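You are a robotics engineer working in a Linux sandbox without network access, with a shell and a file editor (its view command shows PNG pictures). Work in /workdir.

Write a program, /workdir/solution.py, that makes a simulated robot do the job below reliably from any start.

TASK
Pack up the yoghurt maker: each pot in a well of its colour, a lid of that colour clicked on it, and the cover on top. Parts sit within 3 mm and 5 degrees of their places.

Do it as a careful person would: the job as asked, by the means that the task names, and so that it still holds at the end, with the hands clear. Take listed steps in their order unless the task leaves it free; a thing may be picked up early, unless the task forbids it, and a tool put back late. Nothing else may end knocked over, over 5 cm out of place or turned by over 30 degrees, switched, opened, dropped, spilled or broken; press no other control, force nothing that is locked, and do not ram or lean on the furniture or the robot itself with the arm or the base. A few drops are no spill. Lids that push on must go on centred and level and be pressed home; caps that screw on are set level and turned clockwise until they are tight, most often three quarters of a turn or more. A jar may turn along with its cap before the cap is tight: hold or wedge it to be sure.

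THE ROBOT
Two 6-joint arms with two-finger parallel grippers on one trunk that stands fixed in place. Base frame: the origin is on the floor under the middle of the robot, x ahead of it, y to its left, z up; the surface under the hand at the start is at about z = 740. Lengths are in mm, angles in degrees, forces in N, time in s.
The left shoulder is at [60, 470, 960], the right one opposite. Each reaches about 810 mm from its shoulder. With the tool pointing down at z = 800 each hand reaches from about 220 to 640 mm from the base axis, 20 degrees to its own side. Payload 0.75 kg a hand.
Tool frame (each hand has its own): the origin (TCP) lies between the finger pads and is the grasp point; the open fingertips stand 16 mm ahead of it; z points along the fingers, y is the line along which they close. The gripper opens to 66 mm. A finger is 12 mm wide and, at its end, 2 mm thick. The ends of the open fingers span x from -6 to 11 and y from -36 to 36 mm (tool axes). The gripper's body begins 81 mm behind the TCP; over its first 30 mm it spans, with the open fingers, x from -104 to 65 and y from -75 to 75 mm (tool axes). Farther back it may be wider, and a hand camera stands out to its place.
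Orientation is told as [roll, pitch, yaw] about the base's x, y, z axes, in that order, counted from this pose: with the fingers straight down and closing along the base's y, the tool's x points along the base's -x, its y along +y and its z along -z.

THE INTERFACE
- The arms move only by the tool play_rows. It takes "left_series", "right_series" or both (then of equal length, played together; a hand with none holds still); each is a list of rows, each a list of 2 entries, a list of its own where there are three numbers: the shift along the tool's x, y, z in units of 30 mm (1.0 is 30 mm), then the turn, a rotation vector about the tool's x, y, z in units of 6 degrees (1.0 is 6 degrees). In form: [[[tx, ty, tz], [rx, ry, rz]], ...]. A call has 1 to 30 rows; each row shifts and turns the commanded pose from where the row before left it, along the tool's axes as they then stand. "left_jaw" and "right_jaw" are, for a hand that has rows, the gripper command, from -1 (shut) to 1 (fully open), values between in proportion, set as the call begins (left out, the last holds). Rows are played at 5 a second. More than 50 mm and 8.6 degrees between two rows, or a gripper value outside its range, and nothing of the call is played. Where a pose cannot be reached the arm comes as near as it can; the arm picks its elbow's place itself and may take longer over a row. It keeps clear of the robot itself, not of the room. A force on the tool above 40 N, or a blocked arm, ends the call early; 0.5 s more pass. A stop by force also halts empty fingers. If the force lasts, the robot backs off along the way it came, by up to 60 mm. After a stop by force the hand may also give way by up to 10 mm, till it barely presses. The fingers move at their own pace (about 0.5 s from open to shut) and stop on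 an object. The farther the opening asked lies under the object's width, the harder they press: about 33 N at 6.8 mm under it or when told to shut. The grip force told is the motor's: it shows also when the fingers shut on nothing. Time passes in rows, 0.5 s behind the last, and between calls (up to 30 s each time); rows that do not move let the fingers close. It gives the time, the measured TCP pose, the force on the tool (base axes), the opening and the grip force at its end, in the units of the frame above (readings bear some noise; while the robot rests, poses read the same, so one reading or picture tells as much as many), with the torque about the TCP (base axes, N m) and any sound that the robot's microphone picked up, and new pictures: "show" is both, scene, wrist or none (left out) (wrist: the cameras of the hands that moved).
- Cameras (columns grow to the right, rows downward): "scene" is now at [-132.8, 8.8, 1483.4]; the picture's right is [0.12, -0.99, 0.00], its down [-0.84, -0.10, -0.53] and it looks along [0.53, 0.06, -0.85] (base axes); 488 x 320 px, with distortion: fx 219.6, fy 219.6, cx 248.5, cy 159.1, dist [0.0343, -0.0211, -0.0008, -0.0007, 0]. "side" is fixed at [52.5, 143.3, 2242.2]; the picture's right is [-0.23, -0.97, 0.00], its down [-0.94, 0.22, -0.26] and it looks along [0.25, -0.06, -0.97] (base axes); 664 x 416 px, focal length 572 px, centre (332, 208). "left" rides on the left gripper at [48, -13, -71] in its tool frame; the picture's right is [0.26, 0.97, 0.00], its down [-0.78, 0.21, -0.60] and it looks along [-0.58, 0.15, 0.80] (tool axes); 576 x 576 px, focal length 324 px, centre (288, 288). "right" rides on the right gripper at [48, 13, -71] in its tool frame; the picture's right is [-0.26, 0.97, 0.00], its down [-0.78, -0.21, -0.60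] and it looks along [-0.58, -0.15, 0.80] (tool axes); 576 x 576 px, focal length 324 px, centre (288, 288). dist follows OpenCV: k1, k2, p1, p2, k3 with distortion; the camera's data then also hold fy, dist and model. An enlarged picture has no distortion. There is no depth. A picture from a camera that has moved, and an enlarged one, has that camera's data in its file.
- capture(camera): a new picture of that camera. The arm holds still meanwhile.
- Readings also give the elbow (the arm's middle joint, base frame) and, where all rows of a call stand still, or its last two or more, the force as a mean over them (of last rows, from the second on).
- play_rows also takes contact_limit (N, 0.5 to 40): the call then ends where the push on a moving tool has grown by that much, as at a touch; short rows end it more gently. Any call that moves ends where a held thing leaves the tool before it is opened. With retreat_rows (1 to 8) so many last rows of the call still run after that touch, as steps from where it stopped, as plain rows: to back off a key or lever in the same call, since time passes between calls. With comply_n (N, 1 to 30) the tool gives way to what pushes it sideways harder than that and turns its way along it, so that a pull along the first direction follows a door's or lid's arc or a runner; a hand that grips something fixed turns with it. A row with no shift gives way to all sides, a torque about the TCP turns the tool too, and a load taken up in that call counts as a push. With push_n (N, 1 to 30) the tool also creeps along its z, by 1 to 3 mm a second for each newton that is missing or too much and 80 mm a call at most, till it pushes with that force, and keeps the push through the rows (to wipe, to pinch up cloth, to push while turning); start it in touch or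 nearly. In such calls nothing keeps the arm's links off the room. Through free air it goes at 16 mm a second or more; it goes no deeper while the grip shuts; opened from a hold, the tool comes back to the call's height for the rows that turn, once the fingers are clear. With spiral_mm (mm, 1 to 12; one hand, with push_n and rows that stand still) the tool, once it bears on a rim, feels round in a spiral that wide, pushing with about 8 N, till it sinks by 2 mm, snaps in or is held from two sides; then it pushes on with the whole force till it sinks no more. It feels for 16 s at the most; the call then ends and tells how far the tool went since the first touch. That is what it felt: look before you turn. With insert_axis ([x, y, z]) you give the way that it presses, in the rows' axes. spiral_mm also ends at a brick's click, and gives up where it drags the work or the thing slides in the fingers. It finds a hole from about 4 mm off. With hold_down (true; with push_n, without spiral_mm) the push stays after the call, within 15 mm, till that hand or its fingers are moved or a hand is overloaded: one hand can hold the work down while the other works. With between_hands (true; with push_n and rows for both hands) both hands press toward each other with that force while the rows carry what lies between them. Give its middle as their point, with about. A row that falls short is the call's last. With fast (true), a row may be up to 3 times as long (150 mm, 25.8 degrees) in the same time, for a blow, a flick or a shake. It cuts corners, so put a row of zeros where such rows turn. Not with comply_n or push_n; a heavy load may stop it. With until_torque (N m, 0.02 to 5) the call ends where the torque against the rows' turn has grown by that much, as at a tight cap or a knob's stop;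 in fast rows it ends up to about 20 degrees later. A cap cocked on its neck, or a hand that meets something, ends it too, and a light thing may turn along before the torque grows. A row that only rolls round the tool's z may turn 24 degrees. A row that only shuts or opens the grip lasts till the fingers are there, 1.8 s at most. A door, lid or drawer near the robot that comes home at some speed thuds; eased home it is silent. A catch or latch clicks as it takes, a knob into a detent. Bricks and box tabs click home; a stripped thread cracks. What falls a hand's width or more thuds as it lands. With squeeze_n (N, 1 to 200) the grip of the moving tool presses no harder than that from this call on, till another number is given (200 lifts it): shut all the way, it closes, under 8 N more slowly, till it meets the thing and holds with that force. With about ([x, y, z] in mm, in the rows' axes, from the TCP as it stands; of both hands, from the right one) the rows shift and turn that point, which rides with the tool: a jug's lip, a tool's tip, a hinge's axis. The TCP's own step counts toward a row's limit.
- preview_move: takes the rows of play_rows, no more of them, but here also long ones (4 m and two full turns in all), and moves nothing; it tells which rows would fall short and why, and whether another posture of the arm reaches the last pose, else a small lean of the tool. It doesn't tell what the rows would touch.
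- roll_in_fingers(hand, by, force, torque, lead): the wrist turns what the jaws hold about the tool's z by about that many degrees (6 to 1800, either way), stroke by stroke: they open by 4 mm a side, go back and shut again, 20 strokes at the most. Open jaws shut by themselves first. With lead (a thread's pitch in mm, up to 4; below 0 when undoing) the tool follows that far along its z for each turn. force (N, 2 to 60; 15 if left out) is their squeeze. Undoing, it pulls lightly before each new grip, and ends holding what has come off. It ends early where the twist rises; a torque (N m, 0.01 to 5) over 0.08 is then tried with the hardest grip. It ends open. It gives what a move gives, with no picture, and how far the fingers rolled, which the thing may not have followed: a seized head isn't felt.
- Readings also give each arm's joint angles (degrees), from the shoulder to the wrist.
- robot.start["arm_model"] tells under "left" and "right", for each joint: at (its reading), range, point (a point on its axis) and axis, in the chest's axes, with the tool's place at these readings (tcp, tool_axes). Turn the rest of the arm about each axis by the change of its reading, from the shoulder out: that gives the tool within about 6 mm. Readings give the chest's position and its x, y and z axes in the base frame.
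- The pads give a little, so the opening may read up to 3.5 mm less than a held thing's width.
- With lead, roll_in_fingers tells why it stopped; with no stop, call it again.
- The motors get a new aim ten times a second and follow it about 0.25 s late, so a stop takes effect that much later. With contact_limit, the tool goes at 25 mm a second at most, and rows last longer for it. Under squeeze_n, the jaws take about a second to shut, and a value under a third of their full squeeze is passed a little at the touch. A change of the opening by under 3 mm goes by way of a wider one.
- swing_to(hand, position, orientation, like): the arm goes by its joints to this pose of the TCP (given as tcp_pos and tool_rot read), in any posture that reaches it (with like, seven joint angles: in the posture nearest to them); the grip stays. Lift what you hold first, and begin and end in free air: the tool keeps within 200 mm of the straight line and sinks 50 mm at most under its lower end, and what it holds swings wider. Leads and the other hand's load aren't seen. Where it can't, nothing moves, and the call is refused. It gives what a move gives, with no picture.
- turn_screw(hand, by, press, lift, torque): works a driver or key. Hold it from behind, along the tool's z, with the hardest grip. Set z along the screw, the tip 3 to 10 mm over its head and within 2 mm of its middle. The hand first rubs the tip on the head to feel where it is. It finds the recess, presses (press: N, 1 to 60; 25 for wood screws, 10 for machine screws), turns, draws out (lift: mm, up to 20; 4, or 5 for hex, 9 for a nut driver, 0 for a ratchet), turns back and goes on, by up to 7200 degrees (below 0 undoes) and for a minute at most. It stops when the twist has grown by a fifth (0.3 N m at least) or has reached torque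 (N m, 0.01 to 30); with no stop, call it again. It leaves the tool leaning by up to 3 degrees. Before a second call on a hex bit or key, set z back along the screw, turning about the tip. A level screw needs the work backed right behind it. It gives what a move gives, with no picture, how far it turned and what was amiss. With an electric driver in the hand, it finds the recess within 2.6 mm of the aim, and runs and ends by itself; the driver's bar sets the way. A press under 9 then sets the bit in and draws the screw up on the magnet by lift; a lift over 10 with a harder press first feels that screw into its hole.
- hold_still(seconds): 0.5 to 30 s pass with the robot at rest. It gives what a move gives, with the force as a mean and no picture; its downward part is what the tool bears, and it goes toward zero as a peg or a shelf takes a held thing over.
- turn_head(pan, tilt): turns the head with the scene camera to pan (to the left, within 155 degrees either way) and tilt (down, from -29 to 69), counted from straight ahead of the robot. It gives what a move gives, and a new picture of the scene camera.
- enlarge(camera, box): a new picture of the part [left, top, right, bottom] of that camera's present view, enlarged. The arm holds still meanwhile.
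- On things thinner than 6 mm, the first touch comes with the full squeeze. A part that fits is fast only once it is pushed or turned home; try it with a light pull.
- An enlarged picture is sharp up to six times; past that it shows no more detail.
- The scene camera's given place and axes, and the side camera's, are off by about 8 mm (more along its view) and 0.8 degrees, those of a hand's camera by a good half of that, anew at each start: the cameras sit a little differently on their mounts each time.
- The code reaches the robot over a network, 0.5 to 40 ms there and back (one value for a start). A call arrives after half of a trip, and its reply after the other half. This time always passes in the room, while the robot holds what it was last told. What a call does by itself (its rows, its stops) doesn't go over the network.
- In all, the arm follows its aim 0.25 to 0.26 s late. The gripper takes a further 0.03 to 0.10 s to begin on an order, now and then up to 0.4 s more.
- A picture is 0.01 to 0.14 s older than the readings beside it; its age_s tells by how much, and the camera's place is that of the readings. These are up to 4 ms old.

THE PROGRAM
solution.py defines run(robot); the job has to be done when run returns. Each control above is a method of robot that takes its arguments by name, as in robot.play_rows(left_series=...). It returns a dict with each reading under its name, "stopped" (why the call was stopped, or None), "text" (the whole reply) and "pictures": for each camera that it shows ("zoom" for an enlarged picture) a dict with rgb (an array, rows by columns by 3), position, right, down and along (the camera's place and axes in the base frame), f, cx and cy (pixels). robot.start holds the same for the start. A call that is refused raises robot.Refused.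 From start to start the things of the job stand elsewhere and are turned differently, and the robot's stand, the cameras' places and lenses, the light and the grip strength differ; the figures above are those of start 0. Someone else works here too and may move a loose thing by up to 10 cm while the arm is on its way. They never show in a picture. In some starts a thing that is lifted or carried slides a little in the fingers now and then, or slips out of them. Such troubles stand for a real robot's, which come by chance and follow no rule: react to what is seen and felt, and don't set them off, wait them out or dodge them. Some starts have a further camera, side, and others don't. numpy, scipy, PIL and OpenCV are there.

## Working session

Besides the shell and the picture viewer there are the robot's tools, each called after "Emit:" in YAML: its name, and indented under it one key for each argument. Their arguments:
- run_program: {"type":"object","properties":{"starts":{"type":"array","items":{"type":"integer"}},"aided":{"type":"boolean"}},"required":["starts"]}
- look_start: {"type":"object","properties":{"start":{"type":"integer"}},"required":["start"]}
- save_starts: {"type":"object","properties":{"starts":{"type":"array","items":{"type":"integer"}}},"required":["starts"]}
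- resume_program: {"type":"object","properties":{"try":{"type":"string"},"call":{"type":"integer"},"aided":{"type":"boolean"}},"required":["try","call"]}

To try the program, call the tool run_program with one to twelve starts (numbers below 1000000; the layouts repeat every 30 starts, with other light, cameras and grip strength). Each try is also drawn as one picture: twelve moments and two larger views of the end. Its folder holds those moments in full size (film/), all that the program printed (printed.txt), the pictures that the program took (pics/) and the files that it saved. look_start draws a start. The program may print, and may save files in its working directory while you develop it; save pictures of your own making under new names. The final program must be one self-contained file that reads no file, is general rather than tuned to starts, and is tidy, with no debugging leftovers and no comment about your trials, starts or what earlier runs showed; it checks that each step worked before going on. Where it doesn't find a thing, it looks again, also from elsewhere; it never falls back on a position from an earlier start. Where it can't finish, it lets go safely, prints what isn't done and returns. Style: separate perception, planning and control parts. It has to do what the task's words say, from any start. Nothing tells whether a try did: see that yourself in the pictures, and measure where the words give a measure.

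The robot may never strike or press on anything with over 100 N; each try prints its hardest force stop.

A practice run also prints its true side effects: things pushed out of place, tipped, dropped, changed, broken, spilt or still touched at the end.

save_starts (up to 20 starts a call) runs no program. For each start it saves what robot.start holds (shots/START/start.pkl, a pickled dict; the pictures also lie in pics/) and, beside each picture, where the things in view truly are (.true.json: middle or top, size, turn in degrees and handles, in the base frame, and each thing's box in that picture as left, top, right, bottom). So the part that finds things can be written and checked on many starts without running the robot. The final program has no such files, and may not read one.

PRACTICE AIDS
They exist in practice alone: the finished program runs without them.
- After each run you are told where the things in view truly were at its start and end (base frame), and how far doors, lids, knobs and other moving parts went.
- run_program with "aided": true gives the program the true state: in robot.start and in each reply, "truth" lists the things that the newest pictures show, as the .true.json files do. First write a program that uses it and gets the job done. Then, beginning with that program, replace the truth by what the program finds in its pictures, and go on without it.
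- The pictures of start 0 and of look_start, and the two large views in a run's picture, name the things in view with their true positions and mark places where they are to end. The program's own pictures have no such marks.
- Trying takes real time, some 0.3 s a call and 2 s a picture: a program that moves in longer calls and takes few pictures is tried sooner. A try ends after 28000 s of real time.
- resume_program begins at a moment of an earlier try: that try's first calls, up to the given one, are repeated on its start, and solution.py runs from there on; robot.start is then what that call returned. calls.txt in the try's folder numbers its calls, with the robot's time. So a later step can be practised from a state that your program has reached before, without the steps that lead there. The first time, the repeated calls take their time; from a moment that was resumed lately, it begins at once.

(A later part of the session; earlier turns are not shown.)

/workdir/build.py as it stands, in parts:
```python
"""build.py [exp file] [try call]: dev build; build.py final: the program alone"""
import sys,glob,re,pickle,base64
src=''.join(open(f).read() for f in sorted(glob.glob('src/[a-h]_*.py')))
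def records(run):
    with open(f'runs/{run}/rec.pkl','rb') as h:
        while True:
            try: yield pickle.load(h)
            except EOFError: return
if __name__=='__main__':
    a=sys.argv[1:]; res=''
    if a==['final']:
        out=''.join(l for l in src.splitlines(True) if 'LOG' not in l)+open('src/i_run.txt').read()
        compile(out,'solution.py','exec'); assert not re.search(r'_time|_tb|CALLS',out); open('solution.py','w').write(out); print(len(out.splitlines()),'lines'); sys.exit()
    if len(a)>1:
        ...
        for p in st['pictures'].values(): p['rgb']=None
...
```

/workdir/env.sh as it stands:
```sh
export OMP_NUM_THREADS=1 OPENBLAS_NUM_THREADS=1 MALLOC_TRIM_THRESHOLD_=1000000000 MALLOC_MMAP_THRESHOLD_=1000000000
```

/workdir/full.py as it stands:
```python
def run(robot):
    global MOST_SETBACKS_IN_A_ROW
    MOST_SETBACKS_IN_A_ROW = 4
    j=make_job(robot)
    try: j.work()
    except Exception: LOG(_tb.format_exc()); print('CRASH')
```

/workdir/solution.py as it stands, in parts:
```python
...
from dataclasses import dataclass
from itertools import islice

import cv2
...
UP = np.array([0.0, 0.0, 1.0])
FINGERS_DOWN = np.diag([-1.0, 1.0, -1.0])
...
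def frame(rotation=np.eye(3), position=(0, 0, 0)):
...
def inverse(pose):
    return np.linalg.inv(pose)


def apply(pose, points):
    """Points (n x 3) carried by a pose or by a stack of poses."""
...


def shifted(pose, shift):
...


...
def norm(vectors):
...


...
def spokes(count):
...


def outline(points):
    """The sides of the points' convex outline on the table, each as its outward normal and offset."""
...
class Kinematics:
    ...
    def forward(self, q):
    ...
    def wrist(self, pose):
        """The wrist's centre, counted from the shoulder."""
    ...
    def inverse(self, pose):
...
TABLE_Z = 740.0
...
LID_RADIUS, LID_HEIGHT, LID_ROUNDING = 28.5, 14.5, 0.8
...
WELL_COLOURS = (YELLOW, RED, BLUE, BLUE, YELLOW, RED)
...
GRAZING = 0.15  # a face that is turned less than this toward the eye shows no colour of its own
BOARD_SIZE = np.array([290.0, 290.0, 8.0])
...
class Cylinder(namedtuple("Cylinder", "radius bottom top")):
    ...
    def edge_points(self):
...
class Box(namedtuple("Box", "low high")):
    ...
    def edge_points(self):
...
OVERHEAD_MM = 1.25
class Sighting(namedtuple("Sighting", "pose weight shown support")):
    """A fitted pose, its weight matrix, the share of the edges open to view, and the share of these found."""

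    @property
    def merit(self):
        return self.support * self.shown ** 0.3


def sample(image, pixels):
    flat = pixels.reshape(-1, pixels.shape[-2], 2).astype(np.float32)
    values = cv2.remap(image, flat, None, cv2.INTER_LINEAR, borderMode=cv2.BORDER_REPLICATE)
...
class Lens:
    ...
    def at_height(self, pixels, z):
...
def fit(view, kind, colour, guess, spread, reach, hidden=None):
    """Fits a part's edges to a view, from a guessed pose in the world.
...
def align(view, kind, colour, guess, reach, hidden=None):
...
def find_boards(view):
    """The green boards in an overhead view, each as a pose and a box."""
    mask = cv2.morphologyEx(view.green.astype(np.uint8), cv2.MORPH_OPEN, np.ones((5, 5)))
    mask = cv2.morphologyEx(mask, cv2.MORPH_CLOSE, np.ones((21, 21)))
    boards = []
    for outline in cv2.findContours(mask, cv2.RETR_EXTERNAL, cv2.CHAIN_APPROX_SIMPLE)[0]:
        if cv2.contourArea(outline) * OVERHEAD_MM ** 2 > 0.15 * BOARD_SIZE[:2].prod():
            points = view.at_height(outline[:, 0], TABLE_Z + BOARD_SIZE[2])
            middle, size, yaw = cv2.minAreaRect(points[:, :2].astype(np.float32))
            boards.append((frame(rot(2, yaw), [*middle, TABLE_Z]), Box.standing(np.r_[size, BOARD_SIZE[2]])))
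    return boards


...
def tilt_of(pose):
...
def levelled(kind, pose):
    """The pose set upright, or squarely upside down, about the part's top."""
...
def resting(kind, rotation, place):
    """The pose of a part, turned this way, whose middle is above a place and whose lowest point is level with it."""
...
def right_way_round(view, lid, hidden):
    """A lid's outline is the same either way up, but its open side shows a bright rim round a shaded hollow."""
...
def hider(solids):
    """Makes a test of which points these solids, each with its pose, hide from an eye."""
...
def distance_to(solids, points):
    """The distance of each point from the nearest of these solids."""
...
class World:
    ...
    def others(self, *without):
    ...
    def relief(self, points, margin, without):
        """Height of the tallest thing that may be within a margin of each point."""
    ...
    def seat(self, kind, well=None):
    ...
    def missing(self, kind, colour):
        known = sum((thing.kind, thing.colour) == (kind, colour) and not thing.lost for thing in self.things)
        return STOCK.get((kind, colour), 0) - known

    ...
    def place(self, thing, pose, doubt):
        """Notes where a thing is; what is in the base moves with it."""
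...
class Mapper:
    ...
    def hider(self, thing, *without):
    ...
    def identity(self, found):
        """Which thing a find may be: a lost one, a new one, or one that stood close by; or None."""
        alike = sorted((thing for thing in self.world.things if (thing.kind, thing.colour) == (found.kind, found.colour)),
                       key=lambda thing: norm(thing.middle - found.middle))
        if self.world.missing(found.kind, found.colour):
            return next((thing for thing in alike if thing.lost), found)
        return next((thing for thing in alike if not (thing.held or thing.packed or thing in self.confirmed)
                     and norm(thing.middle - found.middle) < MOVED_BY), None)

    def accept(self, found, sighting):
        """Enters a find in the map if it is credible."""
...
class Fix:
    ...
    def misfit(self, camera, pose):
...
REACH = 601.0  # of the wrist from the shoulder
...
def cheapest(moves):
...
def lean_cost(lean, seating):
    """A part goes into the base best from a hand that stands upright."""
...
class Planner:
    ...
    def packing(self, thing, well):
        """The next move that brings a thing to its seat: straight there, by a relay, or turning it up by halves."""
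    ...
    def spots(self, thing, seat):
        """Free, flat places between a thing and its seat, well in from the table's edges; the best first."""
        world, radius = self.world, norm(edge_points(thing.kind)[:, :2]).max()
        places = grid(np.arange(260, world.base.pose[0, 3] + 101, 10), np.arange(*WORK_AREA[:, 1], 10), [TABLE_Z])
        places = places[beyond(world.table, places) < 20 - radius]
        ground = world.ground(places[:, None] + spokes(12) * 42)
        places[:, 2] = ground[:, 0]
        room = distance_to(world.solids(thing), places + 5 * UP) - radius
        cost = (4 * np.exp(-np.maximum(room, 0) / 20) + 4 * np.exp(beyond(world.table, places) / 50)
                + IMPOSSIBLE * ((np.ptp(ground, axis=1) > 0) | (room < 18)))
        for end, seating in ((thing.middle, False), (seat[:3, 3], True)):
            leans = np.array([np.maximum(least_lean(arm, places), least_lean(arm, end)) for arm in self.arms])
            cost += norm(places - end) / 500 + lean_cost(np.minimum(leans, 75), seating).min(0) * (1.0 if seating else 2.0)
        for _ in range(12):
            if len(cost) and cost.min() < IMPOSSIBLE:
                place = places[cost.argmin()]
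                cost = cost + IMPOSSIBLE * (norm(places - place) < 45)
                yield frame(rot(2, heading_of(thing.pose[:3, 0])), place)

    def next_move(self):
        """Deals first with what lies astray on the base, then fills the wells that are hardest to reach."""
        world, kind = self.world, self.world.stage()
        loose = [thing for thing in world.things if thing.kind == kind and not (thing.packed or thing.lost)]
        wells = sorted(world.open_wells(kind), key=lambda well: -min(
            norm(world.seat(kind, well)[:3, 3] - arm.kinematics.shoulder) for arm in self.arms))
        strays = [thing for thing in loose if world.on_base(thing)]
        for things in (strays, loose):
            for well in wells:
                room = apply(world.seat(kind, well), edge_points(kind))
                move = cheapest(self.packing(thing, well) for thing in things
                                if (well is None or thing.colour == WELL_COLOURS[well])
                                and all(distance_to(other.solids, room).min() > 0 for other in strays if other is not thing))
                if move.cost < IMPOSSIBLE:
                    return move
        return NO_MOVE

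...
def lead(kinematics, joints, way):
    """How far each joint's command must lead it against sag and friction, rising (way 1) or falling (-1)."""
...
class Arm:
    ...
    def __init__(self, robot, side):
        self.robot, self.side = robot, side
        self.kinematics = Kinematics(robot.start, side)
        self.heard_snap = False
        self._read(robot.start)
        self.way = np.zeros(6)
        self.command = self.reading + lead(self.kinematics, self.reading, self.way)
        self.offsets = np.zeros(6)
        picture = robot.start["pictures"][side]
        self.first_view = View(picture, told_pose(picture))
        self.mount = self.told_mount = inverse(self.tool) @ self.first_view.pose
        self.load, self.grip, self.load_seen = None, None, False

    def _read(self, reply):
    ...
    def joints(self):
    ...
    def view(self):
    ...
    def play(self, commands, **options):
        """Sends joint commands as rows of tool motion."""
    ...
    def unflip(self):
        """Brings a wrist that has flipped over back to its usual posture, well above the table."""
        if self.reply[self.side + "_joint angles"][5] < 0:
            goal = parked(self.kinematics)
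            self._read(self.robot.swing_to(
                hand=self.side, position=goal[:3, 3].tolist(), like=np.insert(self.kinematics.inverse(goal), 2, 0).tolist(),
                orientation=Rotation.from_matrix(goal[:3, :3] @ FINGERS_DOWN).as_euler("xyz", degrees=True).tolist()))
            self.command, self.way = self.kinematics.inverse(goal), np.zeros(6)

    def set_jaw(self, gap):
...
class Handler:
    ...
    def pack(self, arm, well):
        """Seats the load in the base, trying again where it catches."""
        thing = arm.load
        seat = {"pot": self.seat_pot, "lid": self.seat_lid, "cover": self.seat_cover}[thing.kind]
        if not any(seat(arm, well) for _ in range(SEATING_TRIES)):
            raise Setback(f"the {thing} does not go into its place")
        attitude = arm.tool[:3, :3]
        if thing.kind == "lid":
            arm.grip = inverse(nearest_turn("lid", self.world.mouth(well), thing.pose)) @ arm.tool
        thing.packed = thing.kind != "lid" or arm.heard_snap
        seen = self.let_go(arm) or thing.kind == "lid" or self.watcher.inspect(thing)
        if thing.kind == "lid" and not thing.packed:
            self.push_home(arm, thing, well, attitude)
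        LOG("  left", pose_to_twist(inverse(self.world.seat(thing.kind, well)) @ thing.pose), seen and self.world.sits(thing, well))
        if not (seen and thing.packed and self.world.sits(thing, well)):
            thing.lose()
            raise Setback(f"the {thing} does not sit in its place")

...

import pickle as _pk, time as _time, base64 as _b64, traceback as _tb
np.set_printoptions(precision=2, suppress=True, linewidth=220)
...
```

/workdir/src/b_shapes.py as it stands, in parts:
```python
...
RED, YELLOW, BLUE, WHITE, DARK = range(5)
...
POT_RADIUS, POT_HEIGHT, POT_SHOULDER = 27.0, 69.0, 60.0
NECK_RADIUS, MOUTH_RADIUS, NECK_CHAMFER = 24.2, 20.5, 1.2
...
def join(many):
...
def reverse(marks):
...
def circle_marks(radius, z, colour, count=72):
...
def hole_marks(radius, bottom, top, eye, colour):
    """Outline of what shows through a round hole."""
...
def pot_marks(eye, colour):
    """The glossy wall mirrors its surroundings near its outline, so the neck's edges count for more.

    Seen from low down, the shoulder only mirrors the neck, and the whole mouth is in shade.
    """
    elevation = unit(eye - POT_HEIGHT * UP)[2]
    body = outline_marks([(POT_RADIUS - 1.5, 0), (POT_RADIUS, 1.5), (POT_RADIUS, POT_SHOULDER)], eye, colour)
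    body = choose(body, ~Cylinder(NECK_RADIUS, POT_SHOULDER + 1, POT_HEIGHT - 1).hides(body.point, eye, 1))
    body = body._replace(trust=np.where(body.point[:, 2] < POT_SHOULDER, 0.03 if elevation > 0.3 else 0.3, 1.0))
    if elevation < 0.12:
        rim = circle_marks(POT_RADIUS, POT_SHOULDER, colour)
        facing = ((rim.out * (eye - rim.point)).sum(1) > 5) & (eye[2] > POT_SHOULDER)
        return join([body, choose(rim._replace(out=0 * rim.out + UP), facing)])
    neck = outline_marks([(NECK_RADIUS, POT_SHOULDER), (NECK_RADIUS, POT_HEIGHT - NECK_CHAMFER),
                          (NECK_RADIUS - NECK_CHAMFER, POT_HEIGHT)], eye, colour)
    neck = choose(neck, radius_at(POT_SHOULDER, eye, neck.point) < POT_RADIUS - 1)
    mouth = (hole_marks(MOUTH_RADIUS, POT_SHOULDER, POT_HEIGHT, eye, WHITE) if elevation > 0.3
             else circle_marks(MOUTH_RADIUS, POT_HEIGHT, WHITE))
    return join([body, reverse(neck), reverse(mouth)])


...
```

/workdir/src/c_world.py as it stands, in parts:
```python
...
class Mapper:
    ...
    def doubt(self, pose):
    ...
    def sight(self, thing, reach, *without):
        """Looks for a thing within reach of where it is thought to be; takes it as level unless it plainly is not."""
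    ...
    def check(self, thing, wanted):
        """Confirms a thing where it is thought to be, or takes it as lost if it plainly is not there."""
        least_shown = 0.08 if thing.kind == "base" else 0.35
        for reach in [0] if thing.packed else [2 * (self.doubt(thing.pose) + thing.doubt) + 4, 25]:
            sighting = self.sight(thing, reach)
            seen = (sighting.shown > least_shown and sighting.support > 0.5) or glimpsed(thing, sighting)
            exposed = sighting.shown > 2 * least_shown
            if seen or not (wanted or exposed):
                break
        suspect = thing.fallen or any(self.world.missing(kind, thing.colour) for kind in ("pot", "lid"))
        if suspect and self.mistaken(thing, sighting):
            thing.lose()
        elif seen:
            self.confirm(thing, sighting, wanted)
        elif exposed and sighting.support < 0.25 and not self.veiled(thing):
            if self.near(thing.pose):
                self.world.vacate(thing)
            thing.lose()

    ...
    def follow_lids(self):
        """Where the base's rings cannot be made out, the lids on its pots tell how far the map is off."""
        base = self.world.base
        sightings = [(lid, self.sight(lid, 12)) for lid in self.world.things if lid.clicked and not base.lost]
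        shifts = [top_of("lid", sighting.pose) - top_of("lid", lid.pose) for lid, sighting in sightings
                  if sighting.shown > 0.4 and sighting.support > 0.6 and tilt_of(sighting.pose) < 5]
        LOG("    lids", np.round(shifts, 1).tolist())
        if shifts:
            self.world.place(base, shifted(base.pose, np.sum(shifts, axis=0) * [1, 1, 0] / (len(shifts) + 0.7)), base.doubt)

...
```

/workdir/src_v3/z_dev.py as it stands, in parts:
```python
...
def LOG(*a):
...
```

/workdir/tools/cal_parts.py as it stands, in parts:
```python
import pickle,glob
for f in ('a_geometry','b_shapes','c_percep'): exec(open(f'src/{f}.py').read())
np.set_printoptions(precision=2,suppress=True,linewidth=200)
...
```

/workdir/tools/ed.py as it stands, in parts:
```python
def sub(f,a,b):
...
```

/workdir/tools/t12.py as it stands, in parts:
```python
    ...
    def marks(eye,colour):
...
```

```bash
cd /workdir && . ./env.sh; cp -r src src_v4; cat > /tmp/e.py <<'EOF'
exec(open('tools/ed.py').read())
sub('src/c_world.py','''        least_shown = 0.08 if thing.kind == "base" else 0.35
        for reach in [0] if thing.packed else [2 * (self.doubt(thing.pose) + thing.doubt) + 4, 25]:
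            sighting = self.sight(thing, reach)
''','''        least_shown, best_support = 0.08 if thing.kind == "base" else 0.35, 0
        for reach in [0] if thing.packed else [2 * (self.doubt(thing.pose) + thing.doubt) + 4, 25, 0]:
            sighting = self.sight(thing, reach)
            best_support = max(best_support, sighting.support)
''')
sub('src/c_world.py','elif exposed and sighting.support < 0.25 and','elif exposed and best_support < 0.25 and')
sub('src/c_world.py','''        LOG("    lids"''','''        shifts = [shift for shift in shifts if abs(shift[2]) < 3]
        LOG("    lids"''')
sub('src/b_shapes.py','''    mouth = (hole_marks(MOUTH_RADIUS, POT_SHOULDER, POT_HEIGHT, eye, WHITE) if elevation > 0.3
             else circle_marks(MOUTH_RADIUS, POT_HEIGHT, WHITE))
    return join([body, reverse(neck), reverse(mouth)])
''','''    if elevation > 0.3:
        mouth = hole_marks(MOUTH_RADIUS, POT_SHOULDER, POT_HEIGHT, eye, WHITE)
    else:
        neck, mouth = neck._replace(trust=0.2 * neck.trust), circle_marks(MOUTH_RADIUS, POT_HEIGHT, WHITE)
    return join([body, reverse(neck), reverse(mouth)])
''')
EOF
python /tmp/e.py; grep -h "lids \[" runs/033_*/log.txt | awk '{$1="";print}' | grep -v "lids \[\]" | cut -c1-170 | head -40; cat tools/reg2.py | head -30; cat sc1.py sc2.py
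```

```text
 lids [[-0.4, 0.2, -0.1], [0.0, 1.0, -0.5]]
 lids [[0.0, -0.5, -0.4]]
 lids [[-1.2, 0.2, 1.1], [-1.6, 0.1, -0.4], [-0.7, -0.1, -0.3]]
 lids [[-0.1, 0.0, -0.5]]
 lids [[-0.3, -0.5, -0.9], [-0.7, 0.5, -0.5]]
 lids [[-1.0, -1.7, 0.9], [-0.1, 0.4, -0.6]]
 lids [[1.4, 0.5, 1.3], [4.3, 0.8, -4.3]]
 lids [[-1.1, -0.7, 0.7], [-1.1, 1.1, 0.3]]
 lids [[-0.9, 0.4, -0.5]]
 lids [[-0.9, 0.3, -0.8]]
 lids [[-1.8, 0.2, -0.3], [-0.7, -0.2, -0.4]]
 lids [[-1.2, 0.8, -0.5], [-0.2, 0.2, -0.4]]
 lids [[-2.7, -0.4, 0.3], [-1.7, -0.7, -0.0]]
 lids [[-1.4, -0.0, 0.1]]
 lids [[-0.7, 1.4, -0.8], [-0.7, 0.3, 0.3]]
 lids [[-0.7, 1.0, 0.1], [-0.3, -0.8, 0.0]]
 lids [[-1.2, 0.4, -0.8], [-2.1, 0.3, -0.8]]
 lids [[-1.6, 0.1, 0.1], [-1.3, -0.1, -1.1]]
 lids [[-1.8, 0.2, 0.5]]
 lids [[-1.3, -0.0, -0.1]]
 lids [[-0.7, -0.1, -0.2]]
 lids [[-1.5, 0.2, 0.2], [-1.7, 0.0, 0.4]]
 lids [[-0.6, -0.3, -0.4]]
 lids [[1.5, 4.3, -0.3], [1.1, 2.5, 0.2]]
 lids [[0.6, 1.8, -0.4]]
 lids [[-0.2, -1.2, -0.0]]
 lids [[0.7, 1.4, -0.8], [-0.2, -0.5, -0.4]]
"""reg2.py globs: in-hand fits, present code against src_v3; prints those that differ"""
exec(open('tools/v.py').read().split("if __name__")[0])
import os
new=sight_load; s=open('src_v3/c_world.py').read(); exec(s[s.index('def sight_load('):s.index('def right_way_round')]); old=sight_load
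for run in sorted(os.path.basename(p) for g in sys.argv[1:] for p in glob.glob('runs/'+g)):
    out=[]; k=0
    for e in records(run):
        if e['call']!='play_rows' or not e['pictures']: continue
        if all(a['load'] is None for a in state(e)['arms']): continue
        j=restored(run,e); arm=j.arms[list(e['pictures'])[0]=='right']
        if not arm.load: continue
        arm._read(e); v=View(pic_of(e),arm.tool@arm.mount); a,b=(f(v,arm.load,arm.tool,arm.grip) for f in (old,new)); k+=1
        d=pose_to_twist(inverse(a.pose)@b.pose); T=lambda s:pose_to_twist(arm.grip@inverse(arm.tool)@s.pose)[[1,3,5]].round(1)
        if norm(d)>1: out.append(f"{e['n']} {arm.load} {T(a)} {a.support:.2f} -> {T(b)} {b.support:.2f}")
    print(run,k,*out,sep=' | ',flush=True)
def reorient(j,t,rotation):
    """stages a test: puts a thing down in another attitude"""
    w,P,H=j.world,j.planner,j.handler
    for _ in range(4):
        spots=[s[:3,3] for s in islice(P.spots(t,w.seat(t.kind,1)),6)]
        goals=[resting(t.kind,rot(2,yaw)@rotation,s) for s in spots for yaw in range(0,360 if rotation[2,2]>-.9 else 1,45)]
        def cost(g):
            m=P.transfer(t,t.pose,g,False)._replace(spot=g)
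            if m.cost<IMPOSSIBLE and abs(rotation[2,2])<.5 and t.kind=='lid': m=m._replace(cost=m.cost+P.transfer(t,g,resting(t.kind,rot(1,180),g[:3,3]*[1,1,0]+w.ground(g[:3,3])*UP),False).cost)
            return m
        m=cheapest(cost(g) for g in goals); LOG('STAGE',str(t),m.cost,m.spot is not None and m.spot[:3,3])
        if m.cost>=IMPOSSIBLE: return False
        if H.take(m.arm,t,m.grip): H.put_down(m.arm,m.spot); LOG('STAGED',t.middle,tilt_of(t.pose)); return True
def views(j,t):
    for v in CLOSE_VIEWS+((170,0,0),(170,-30,0),(200,20,0)): j.watcher.look_at(t.middle,*v,t)
def run(robot):
    j=make_job(robot); w=j.world
    try:
        for c in range(3):
            l=min((t for t in w.things if t.kind=='lid' and t.colour==c),key=lambda t:norm(t.middle-[450,100,740]))
            j.attempt(lambda:reorient(j,l,rot(1,90))); j.tidy()
            j.attempt(lambda:reorient(j,l,rot(1,180))); j.tidy(); views(j,l)
    except Exception: LOG(_tb.format_exc()); print('CRASH')
def run(robot):
    j=make_job(robot)
    for t in j.world.things:
        if t.kind=='lid' and tilt_of(t.pose)>90: t.pose=t.pose@overturned('lid')
    try: j.work()
    except Exception: LOG(_tb.format_exc()); print('CRASH')Traceback (most recent call last):
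  File "/tmp/e.py", line 2, in <module>
    sub('src/c_world.py','''        least_shown = 0.08 if thing.kind == "base" else 0.35
    ~~~^^^^^^^^^^^^^^^^^^^^^^^^^^^^^^^^^^^^^^^^^^^^^^^^^^^^^^^^^^^^^^^^^^^^^^^^^^^^^^^^^
            for reach in [0] if thing.packed else [2 * (self.doubt(thing.pose) + thing.doubt) + 4, 25]:
            ^^^^^^^^^^^^^^^^^^^^^^^^^^^^^^^^^^^^^^^^^^^^^^^^^^^^^^^^^^^^^^^^^^^^^^^^^^^^^^^^^^^^^^^^^^^
    ...<4 lines>...
                best_support = max(best_support, sighting.support)
                ^^^^^^^^^^^^^^^^^^^^^^^^^^^^^^^^^^^^^^^^^^^^^^^^^^
    ''')
    ^^^^
  File "<string>", line 2, in sub
FileNotFoundError: [Errno 2] No such file or directory: 'src/src/c_world.py.py'
```

```bash
cd /workdir && . ./env.sh; cat tools/ed.py; sed -i "s#'src/c_world.py'#'c_world'#g; s#'src/b_shapes.py'#'b_shapes'#g" /tmp/e.py; python /tmp/e.py; diff -r src src_v4 | head -50; cat tools/reg0.py | head -30
```

```text
def sub(f,a,b):
    f='src/'+f+'.py'; s=open(f).read(); assert s.count(a)==1,(f,a,s.count(a)); open(f,'w').write(s.replace(a,b))
def between(f,a,z,b):
    f='src/'+f+'.py'; s=open(f).read(); assert s.count(a)==1,(f,a,s.count(a)); i=s.index(a); k=s.index(z,i+1) if z else len(s); open(f,'w').write(s[:i]+b+s[k:])
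diff -r src/b_shapes.py src_v4/b_shapes.py
168,171c168,169
<     if elevation > 0.3:
<         mouth = hole_marks(MOUTH_RADIUS, POT_SHOULDER, POT_HEIGHT, eye, WHITE)
<     else:
<         neck, mouth = neck._replace(trust=0.2 * neck.trust), circle_marks(MOUTH_RADIUS, POT_HEIGHT, WHITE)
---
>     mouth = (hole_marks(MOUTH_RADIUS, POT_SHOULDER, POT_HEIGHT, eye, WHITE) if elevation > 0.3
>              else circle_marks(MOUTH_RADIUS, POT_HEIGHT, WHITE))
diff -r src/c_world.py src_v4/c_world.py
350,351c350,351
<         least_shown, best_support = 0.08 if thing.kind == "base" else 0.35, 0
<         for reach in [0] if thing.packed else [2 * (self.doubt(thing.pose) + thing.doubt) + 4, 25, 0]:
---
>         least_shown = 0.08 if thing.kind == "base" else 0.35
>         for reach in [0] if thing.packed else [2 * (self.doubt(thing.pose) + thing.doubt) + 4, 25]:
353d352
<             best_support = max(best_support, sighting.support)
363c362
<         elif exposed and best_support < 0.25 and not self.veiled(thing):
---
>         elif exposed and sighting.support < 0.25 and not self.veiled(thing):
382d380
<         shifts = [shift for shift in shifts if abs(shift[2]) < 3]
"""reg0.py [glob]: redoes the first overhead mapping of these runs with the present code"""
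exec(open('tools/v.py').read().split("if __name__")[0])
import glob,os
for run in sorted(os.path.basename(p) for g in (sys.argv[1:] or ['025*','031*']) for p in glob.glob('runs/'+g)):
    R=[]
    for e in records(run):
        R.append(e); s=state(e) if 'state' in e else None
        if s and s['things']: break
    pics=[pic_of(e) for e in R if e['call']=='enlarge' and e['kw']['camera']=='scene']
    j=restored(run,R[-1]); old=list(j.world.things); w=j.world; w.things=[]; w.table=World().table
    view=overhead(pics,told_pose(pics[0])@j.watcher.scene_mount); t0=time.process_time()
    Mapper(w,view,SCENE_DOUBT).update()
    d=[min([norm(t.pose[:3,3]-o.pose[:3,3]) for o in old if (o.kind,o.colour)==(t.kind,t.colour)] or [-1]) for t in w.things]
    print(run,len(old),len(w.things),'%.1f'%max(d),'%.0fs'%(time.process_time()-t0),flush=True)
```

```bash
cd /workdir && . ./env.sh; python build.py final; python -m pyflakes solution.py 2>&1 | head; awk 'length>120{print FILENAME":"FNR": "length}' src/[a-h]_*.py | wc -l; grep -v LOG src/[a-h]_*.py -n | awk -F: '{l=$0; sub(/^[^:]*:[^:]*:/,"",l); if(length(l)>120) print $1":"$2": "l}'; python - <<'EOF'
import ast,re
s=open('/workdir/solution.py').read(); t=ast.parse(s)
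names=[]
for n in ast.walk(t):
    if isinstance(n,(ast.FunctionDef,ast.ClassDef)): names.append(n.name)
    if isinstance(n,ast.Name) and isinstance(n.ctx,ast.Store): names.append(n.id)
    if isinstance(n,ast.alias): names.append((n.asname or n.name))
    if isinstance(n,ast.Attribute) and isinstance(n.ctx,ast.Store): names.append(n.attr)
print(sorted({n for n in names if len(re.findall(r'\b'+re.escape(n)+r'\b',s))==1}))
EOF
```

```text
2193 lines
python3.13: No module named pyflakes
23
src/b_shapes.py:204:                 found.append(marks._replace(trust=marks.trust * np.clip(min(most - GRAZING, GRAZING - least) / 0.2, 0.1, 1)))
src/c_world.py:122:     rings = np.array([apply(lid, spokes(36) * (LID_RADIUS - inset) + LID_HEIGHT * sees_top * UP) for inset in (2.1, 6.2)])
src/c_world.py:192:         self.table = outline(np.vstack([apply(pose, solid.edge_points()) for pose, solid in self.solids() + self.boards]))
src/c_world.py:327:         level = fit(view, kind, thing.colour, levelled(kind, free.pose), [0.1, 0.1, turn, 5, 5, rise], 2 + slant / 10, hidden)
src/c_world.py:346:         self.world.place(thing, right_way_round(self.view, pose, self.hider(thing)) if thing.kind == "lid" else pose, doubt)
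src/c_world.py:385:             self.world.place(base, shifted(base.pose, np.sum(shifts, axis=0) * [1, 1, 0] / (len(shifts) + 0.7)), base.doubt)
src/c_world.py:414:         alike = sorted((thing for thing in self.world.things if (thing.kind, thing.colour) == (found.kind, found.colour)),
src/c_world.py:425:         kin = [other for other in self.world.others(thing) if other.colour == found.colour and not (other.lost or other.packed)]
src/c_world.py:481:             if (tilt_of(sighting.pose) > 15 and (end_on < 0.3 or sighting.shown < 0.55)) or self.accept(found, sighting):
src/c_world.py:529:             found += [fix.misfit(arm.kinematics.forward(reading + offsets) @ mount, true_base) for reading, fix in shots[arm]]
src/d_plan.py:80:     possible &= (abs(joints[..., 0]) < 110) & (joints[..., 4] > 5) & (norm(wrist) < REACH) & (norm(wrist[..., :2]) > 150)
src/d_plan.py:120:     steeper = (kinematics.inverse(frame(outward @ attitude, places - outward @ attitude @ anchor)) - even)[:, 1:3].sum(1)
src/d_plan.py:228:         goals = (resting(kind, thing.pose[:3, :3], spot[:3, 3]) for spot in spots if norm(spot[:3, 3] - thing.middle) > 80)
src/d_plan.py:243:             cost += norm(places - end) / 500 + lean_cost(np.minimum(leans, 75), seating).min(0) * (1.0 if seating else 2.0)
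src/d_plan.py:262:                                 and all(distance_to(other.solids, room).min() > 0 for other in strays if other is not thing))
src/d_plan.py:303:         cost = (1 + (world.relief(nodes, radius + 18, arm.load) - TABLE_Z) / 12 + 8 * np.exp(np.minimum(outside, 60) / 30)
src/e_control.py:127:         lead_in = np.linspace(self.command, commands[0], 1 + int(abs(commands[0] - self.command).max() / 3), endpoint=False)
src/e_control.py:133:         self.command = self.command + gain * (self.reading + lead(self.kinematics, self.reading, self.way) - self.command)
src/e_control.py:195:                 hand=self.side, position=goal[:3, 3].tolist(), like=np.insert(self.kinematics.inverse(goal), 2, 0).tolist(),
src/f_watch.py:88:         sighting = fit(view, "base", None, align(view, "base", None, self.world.base.pose, 50, hidden), spread, 10, hidden)
['__str__', 'islice']
```

```bash
cd /workdir && . ./env.sh; cat > /tmp/e.py <<'EOF'
exec(open('tools/ed.py').read())
sub('a_geometry','from itertools import islice\n','')
sub('z_dev','import pickle as _pk,','from itertools import islice\nimport pickle as _pk,')
sub('b_shapes','''                found.append(marks._replace(trust=marks.trust * np.clip(min(most - GRAZING, GRAZING - least) / 0.2, 0.1, 1)))
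''','''                trust = np.clip(min(most - GRAZING, GRAZING - least) / 0.2, 0.1, 1)
                found.append(marks._replace(trust=marks.trust * trust))
''')
sub('c_percep','''    for outline in cv2.findContours(mask, cv2.RETR_EXTERNAL, cv2.CHAIN_APPROX_SIMPLE)[0]:
        if cv2.contourArea(outline) * OVERHEAD_MM ** 2 > 0.15 * BOARD_SIZE[:2].prod():
            points = view.at_height(outline[:, 0], TABLE_Z + BOARD_SIZE[2])''','''    for contour in cv2.findContours(mask, cv2.RETR_EXTERNAL, cv2.CHAIN_APPROX_SIMPLE)[0]:
        if cv2.contourArea(contour) * OVERHEAD_MM ** 2 > 0.15 * BOARD_SIZE[:2].prod():
            points = view.at_height(contour[:, 0], TABLE_Z + BOARD_SIZE[2])''')
sub('c_world','''    rings = np.array([apply(lid, spokes(36) * (LID_RADIUS - inset) + LID_HEIGHT * sees_top * UP) for inset in (2.1, 6.2)])
''','''    face = LID_HEIGHT * sees_top * UP
    rings = np.array([apply(lid, spokes(36) * (LID_RADIUS - inset) + face) for inset in (2.1, 6.2)])
''')
sub('c_world','''        self.table = outline(np.vstack([apply(pose, solid.edge_points()) for pose, solid in self.solids() + self.boards]))
''','''        bodies = [apply(pose, solid.edge_points()) for pose, solid in self.solids() + self.boards]
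        self.table = outline(np.vstack(bodies))
''')
sub('c_world','''        level = fit(view, kind, thing.colour, levelled(kind, free.pose), [0.1, 0.1, turn, 5, 5, rise], 2 + slant / 10, hidden)
''','''        level = fit(view, kind, thing.colour, levelled(kind, free.pose), [0.1, 0.1, turn, 5, 5, rise],
                    2 + slant / 10, hidden)
''')
sub('c_world','''        self.world.place(thing, right_way_round(self.view, pose, self.hider(thing)) if thing.kind == "lid" else pose, doubt)
''','''        if thing.kind == "lid":
            pose = right_way_round(self.view, pose, self.hider(thing))
        self.world.place(thing, pose, doubt)
''')
sub('c_world','''            self.world.place(base, shifted(base.pose, np.sum(shifts, axis=0) * [1, 1, 0] / (len(shifts) + 0.7)), base.doubt)
''','''            error = np.sum(shifts, axis=0) * [1, 1, 0] / (len(shifts) + 0.7)
            self.world.place(base, shifted(base.pose, error), base.doubt)
''')
sub('c_world','''    @property
    def solids(self):
        return [(self.pose, solid)''','''    @property
    def sort(self):
        return self.kind, self.colour

    @property
    def solids(self):
        return [(self.pose, solid)''')
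sub('c_world','''        alike = sorted((thing for thing in self.world.things if (thing.kind, thing.colour) == (found.kind, found.colour)),
''','''        alike = sorted((thing for thing in self.world.things if thing.sort == found.sort),
''')
sub('c_world','''        if self.world.missing(found.kind, found.colour):
            return next((thing for thing in alike''','''        if self.world.missing(*found.sort):
            return next((thing for thing in alike''')
sub('c_world','''sum((thing.kind, thing.colour) == (kind, colour) and not thing.lost''','''sum(thing.sort == (kind, colour) and not thing.lost''')
sub('c_world','''        kin = [other for other in self.world.others(thing) if other.colour == found.colour and not (other.lost or other.packed)]
''','''        kin = [other for other in self.world.others(thing)
               if other.colour == found.colour and not (other.lost or other.packed)]
''')
sub('c_world','''            if (tilt_of(sighting.pose) > 15 and (end_on < 0.3 or sighting.shown < 0.55)) or self.accept(found, sighting):
''','''            unclear = tilt_of(sighting.pose) > 15 and (end_on < 0.3 or sighting.shown < 0.55)
            if unclear or self.accept(found, sighting):
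''')
sub('c_world','''            found += [fix.misfit(arm.kinematics.forward(reading + offsets) @ mount, true_base) for reading, fix in shots[arm]]
''','''            found += [fix.misfit(arm.kinematics.forward(reading + offsets) @ mount, true_base)
                      for reading, fix in shots[arm]]
''')
sub('d_plan','''    possible &= (abs(joints[..., 0]) < 110) & (joints[..., 4] > 5) & (norm(wrist) < REACH) & (norm(wrist[..., :2]) > 150)
''','''    possible &= (abs(joints[..., 0]) < 110) & (joints[..., 4] > 5)
    possible &= (norm(wrist) < REACH) & (norm(wrist[..., :2]) > 150)
''')
sub('d_plan','''    steeper = (kinematics.inverse(frame(outward @ attitude, places - outward @ attitude @ anchor)) - even)[:, 1:3].sum(1)
''','''    unbowed = frame(outward @ attitude, places - outward @ attitude @ anchor)
    steeper = (kinematics.inverse(unbowed) - even)[:, 1:3].sum(1)
''')
sub('d_plan','''        goals = (resting(kind, thing.pose[:3, :3], spot[:3, 3]) for spot in spots if norm(spot[:3, 3] - thing.middle) > 80)
''','''        goals = (resting(kind, thing.pose[:3, :3], spot[:3, 3])
                 for spot in spots if norm(spot[:3, 3] - thing.middle) > 80)
''')
sub('d_plan','''        for end, seating in ((thing.middle, False), (seat[:3, 3], True)):''','''        for end, seating, weight in ((thing.middle, False, 2), (seat[:3, 3], True, 1)):''')
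sub('d_plan','''lean_cost(np.minimum(leans, 75), seating).min(0) * (1.0 if seating else 2.0)''','''weight * lean_cost(np.minimum(leans, 75), seating).min(0)''')
sub('d_plan','''                move = cheapest(self.packing(thing, well) for thing in things
                                if (well is None or thing.colour == WELL_COLOURS[well])
                                and all(distance_to(other.solids, room).min() > 0 for other in strays if other is not thing))
''','''                in_the_way = {stray for stray in strays if distance_to(stray.solids, room).min() <= 0}
                move = cheapest(self.packing(thing, well) for thing in things
                                if (well is None or thing.colour == WELL_COLOURS[well]) and in_the_way <= {thing})
''')
sub('d_plan','''        cost = (1 + (world.relief(nodes, radius + 18, arm.load) - TABLE_Z) / 12 + 8 * np.exp(np.minimum(outside, 60) / 30)
''','''        height = world.relief(nodes, radius + 18, arm.load) - TABLE_Z
        cost = (1 + height / 12 + 8 * np.exp(np.minimum(outside, 60) / 30)
''')
sub('e_control','''        lead_in = np.linspace(self.command, commands[0], 1 + int(abs(commands[0] - self.command).max() / 3), endpoint=False)
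        self.play([*lead_in[1:], *commands, command])
''','''        lead_in = np.linspace(self.command, commands[0], 2 + int(abs(commands[0] - self.command).max() / 3))[1:-1]
        self.play([*lead_in, *commands, command])
''')
sub('e_control','''        self.command = self.command + gain * (self.reading + lead(self.kinematics, self.reading, self.way) - self.command)
''','''        self.command = self.command + gain * (self.holding_command - self.command)
''')
sub('e_control','''        self.command = self.reading + lead(self.kinematics, self.reading, self.way)
        self.offsets''','''        self.command = self.holding_command
        self.offsets''')
sub('e_control','''                self.command = self.reading + lead(self.kinematics, self.reading, self.way)
''','''                self.command = self.holding_command
''')
sub('e_control','''    @property
    def tool(self):''','''    @property
    def holding_command(self):
        """The command that would have brought the joints to rest where they are."""
        return self.reading + lead(self.kinematics, self.reading, self.way)

    @property
    def tool(self):''')
sub('e_control','''            self._read(self.robot.swing_to(
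                hand=self.side, position=goal[:3, 3].tolist(), like=np.insert(self.kinematics.inverse(goal), 2, 0).tolist(),
                orientation=Rotation.from_matrix(goal[:3, :3] @ FINGERS_DOWN).as_euler("xyz", degrees=True).tolist()))
            self.command, self.way = self.kinematics.inverse(goal), np.zeros(6)
''','''            joints = self.kinematics.inverse(goal)
            self._read(self.robot.swing_to(
                hand=self.side, position=goal[:3, 3].tolist(), like=np.insert(joints, 2, 0).tolist(),
                orientation=Rotation.from_matrix(goal[:3, :3] @ FINGERS_DOWN).as_euler("xyz", degrees=True).tolist()))
            self.command, self.way = joints, np.zeros(6)
''')
sub('f_watch','''        sighting = fit(view, "base", None, align(view, "base", None, self.world.base.pose, 50, hidden), spread, 10, hidden)
''','''        guess = align(view, "base", None, self.world.base.pose, 50, hidden)
        sighting = fit(view, "base", None, guess, spread, 10, hidden)
''')
EOF
python /tmp/e.py && python build.py final && awk 'length>120' solution.py | wc -l; python tools/reg0.py '033*' && python build.py full.py
```

```text
2217 lines
0
033_start130 13 13 0.0 10s
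033_start131 13 13 0.0 10s
033_start132 13 13 0.1 15s
033_start133 12 12 0.1 14s
033_start134 13 13 0.0 15s
033_start135 13 13 0.0 14s
033_start136 13 13 0.1 12s
033_start137 13 13 0.0 13s
033_start138 11 11 0.1 14s
033_start139 13 13 0.0 14s
033_start140 13 13 0.1 13s
033_start141 13 13 0.1 13s
```

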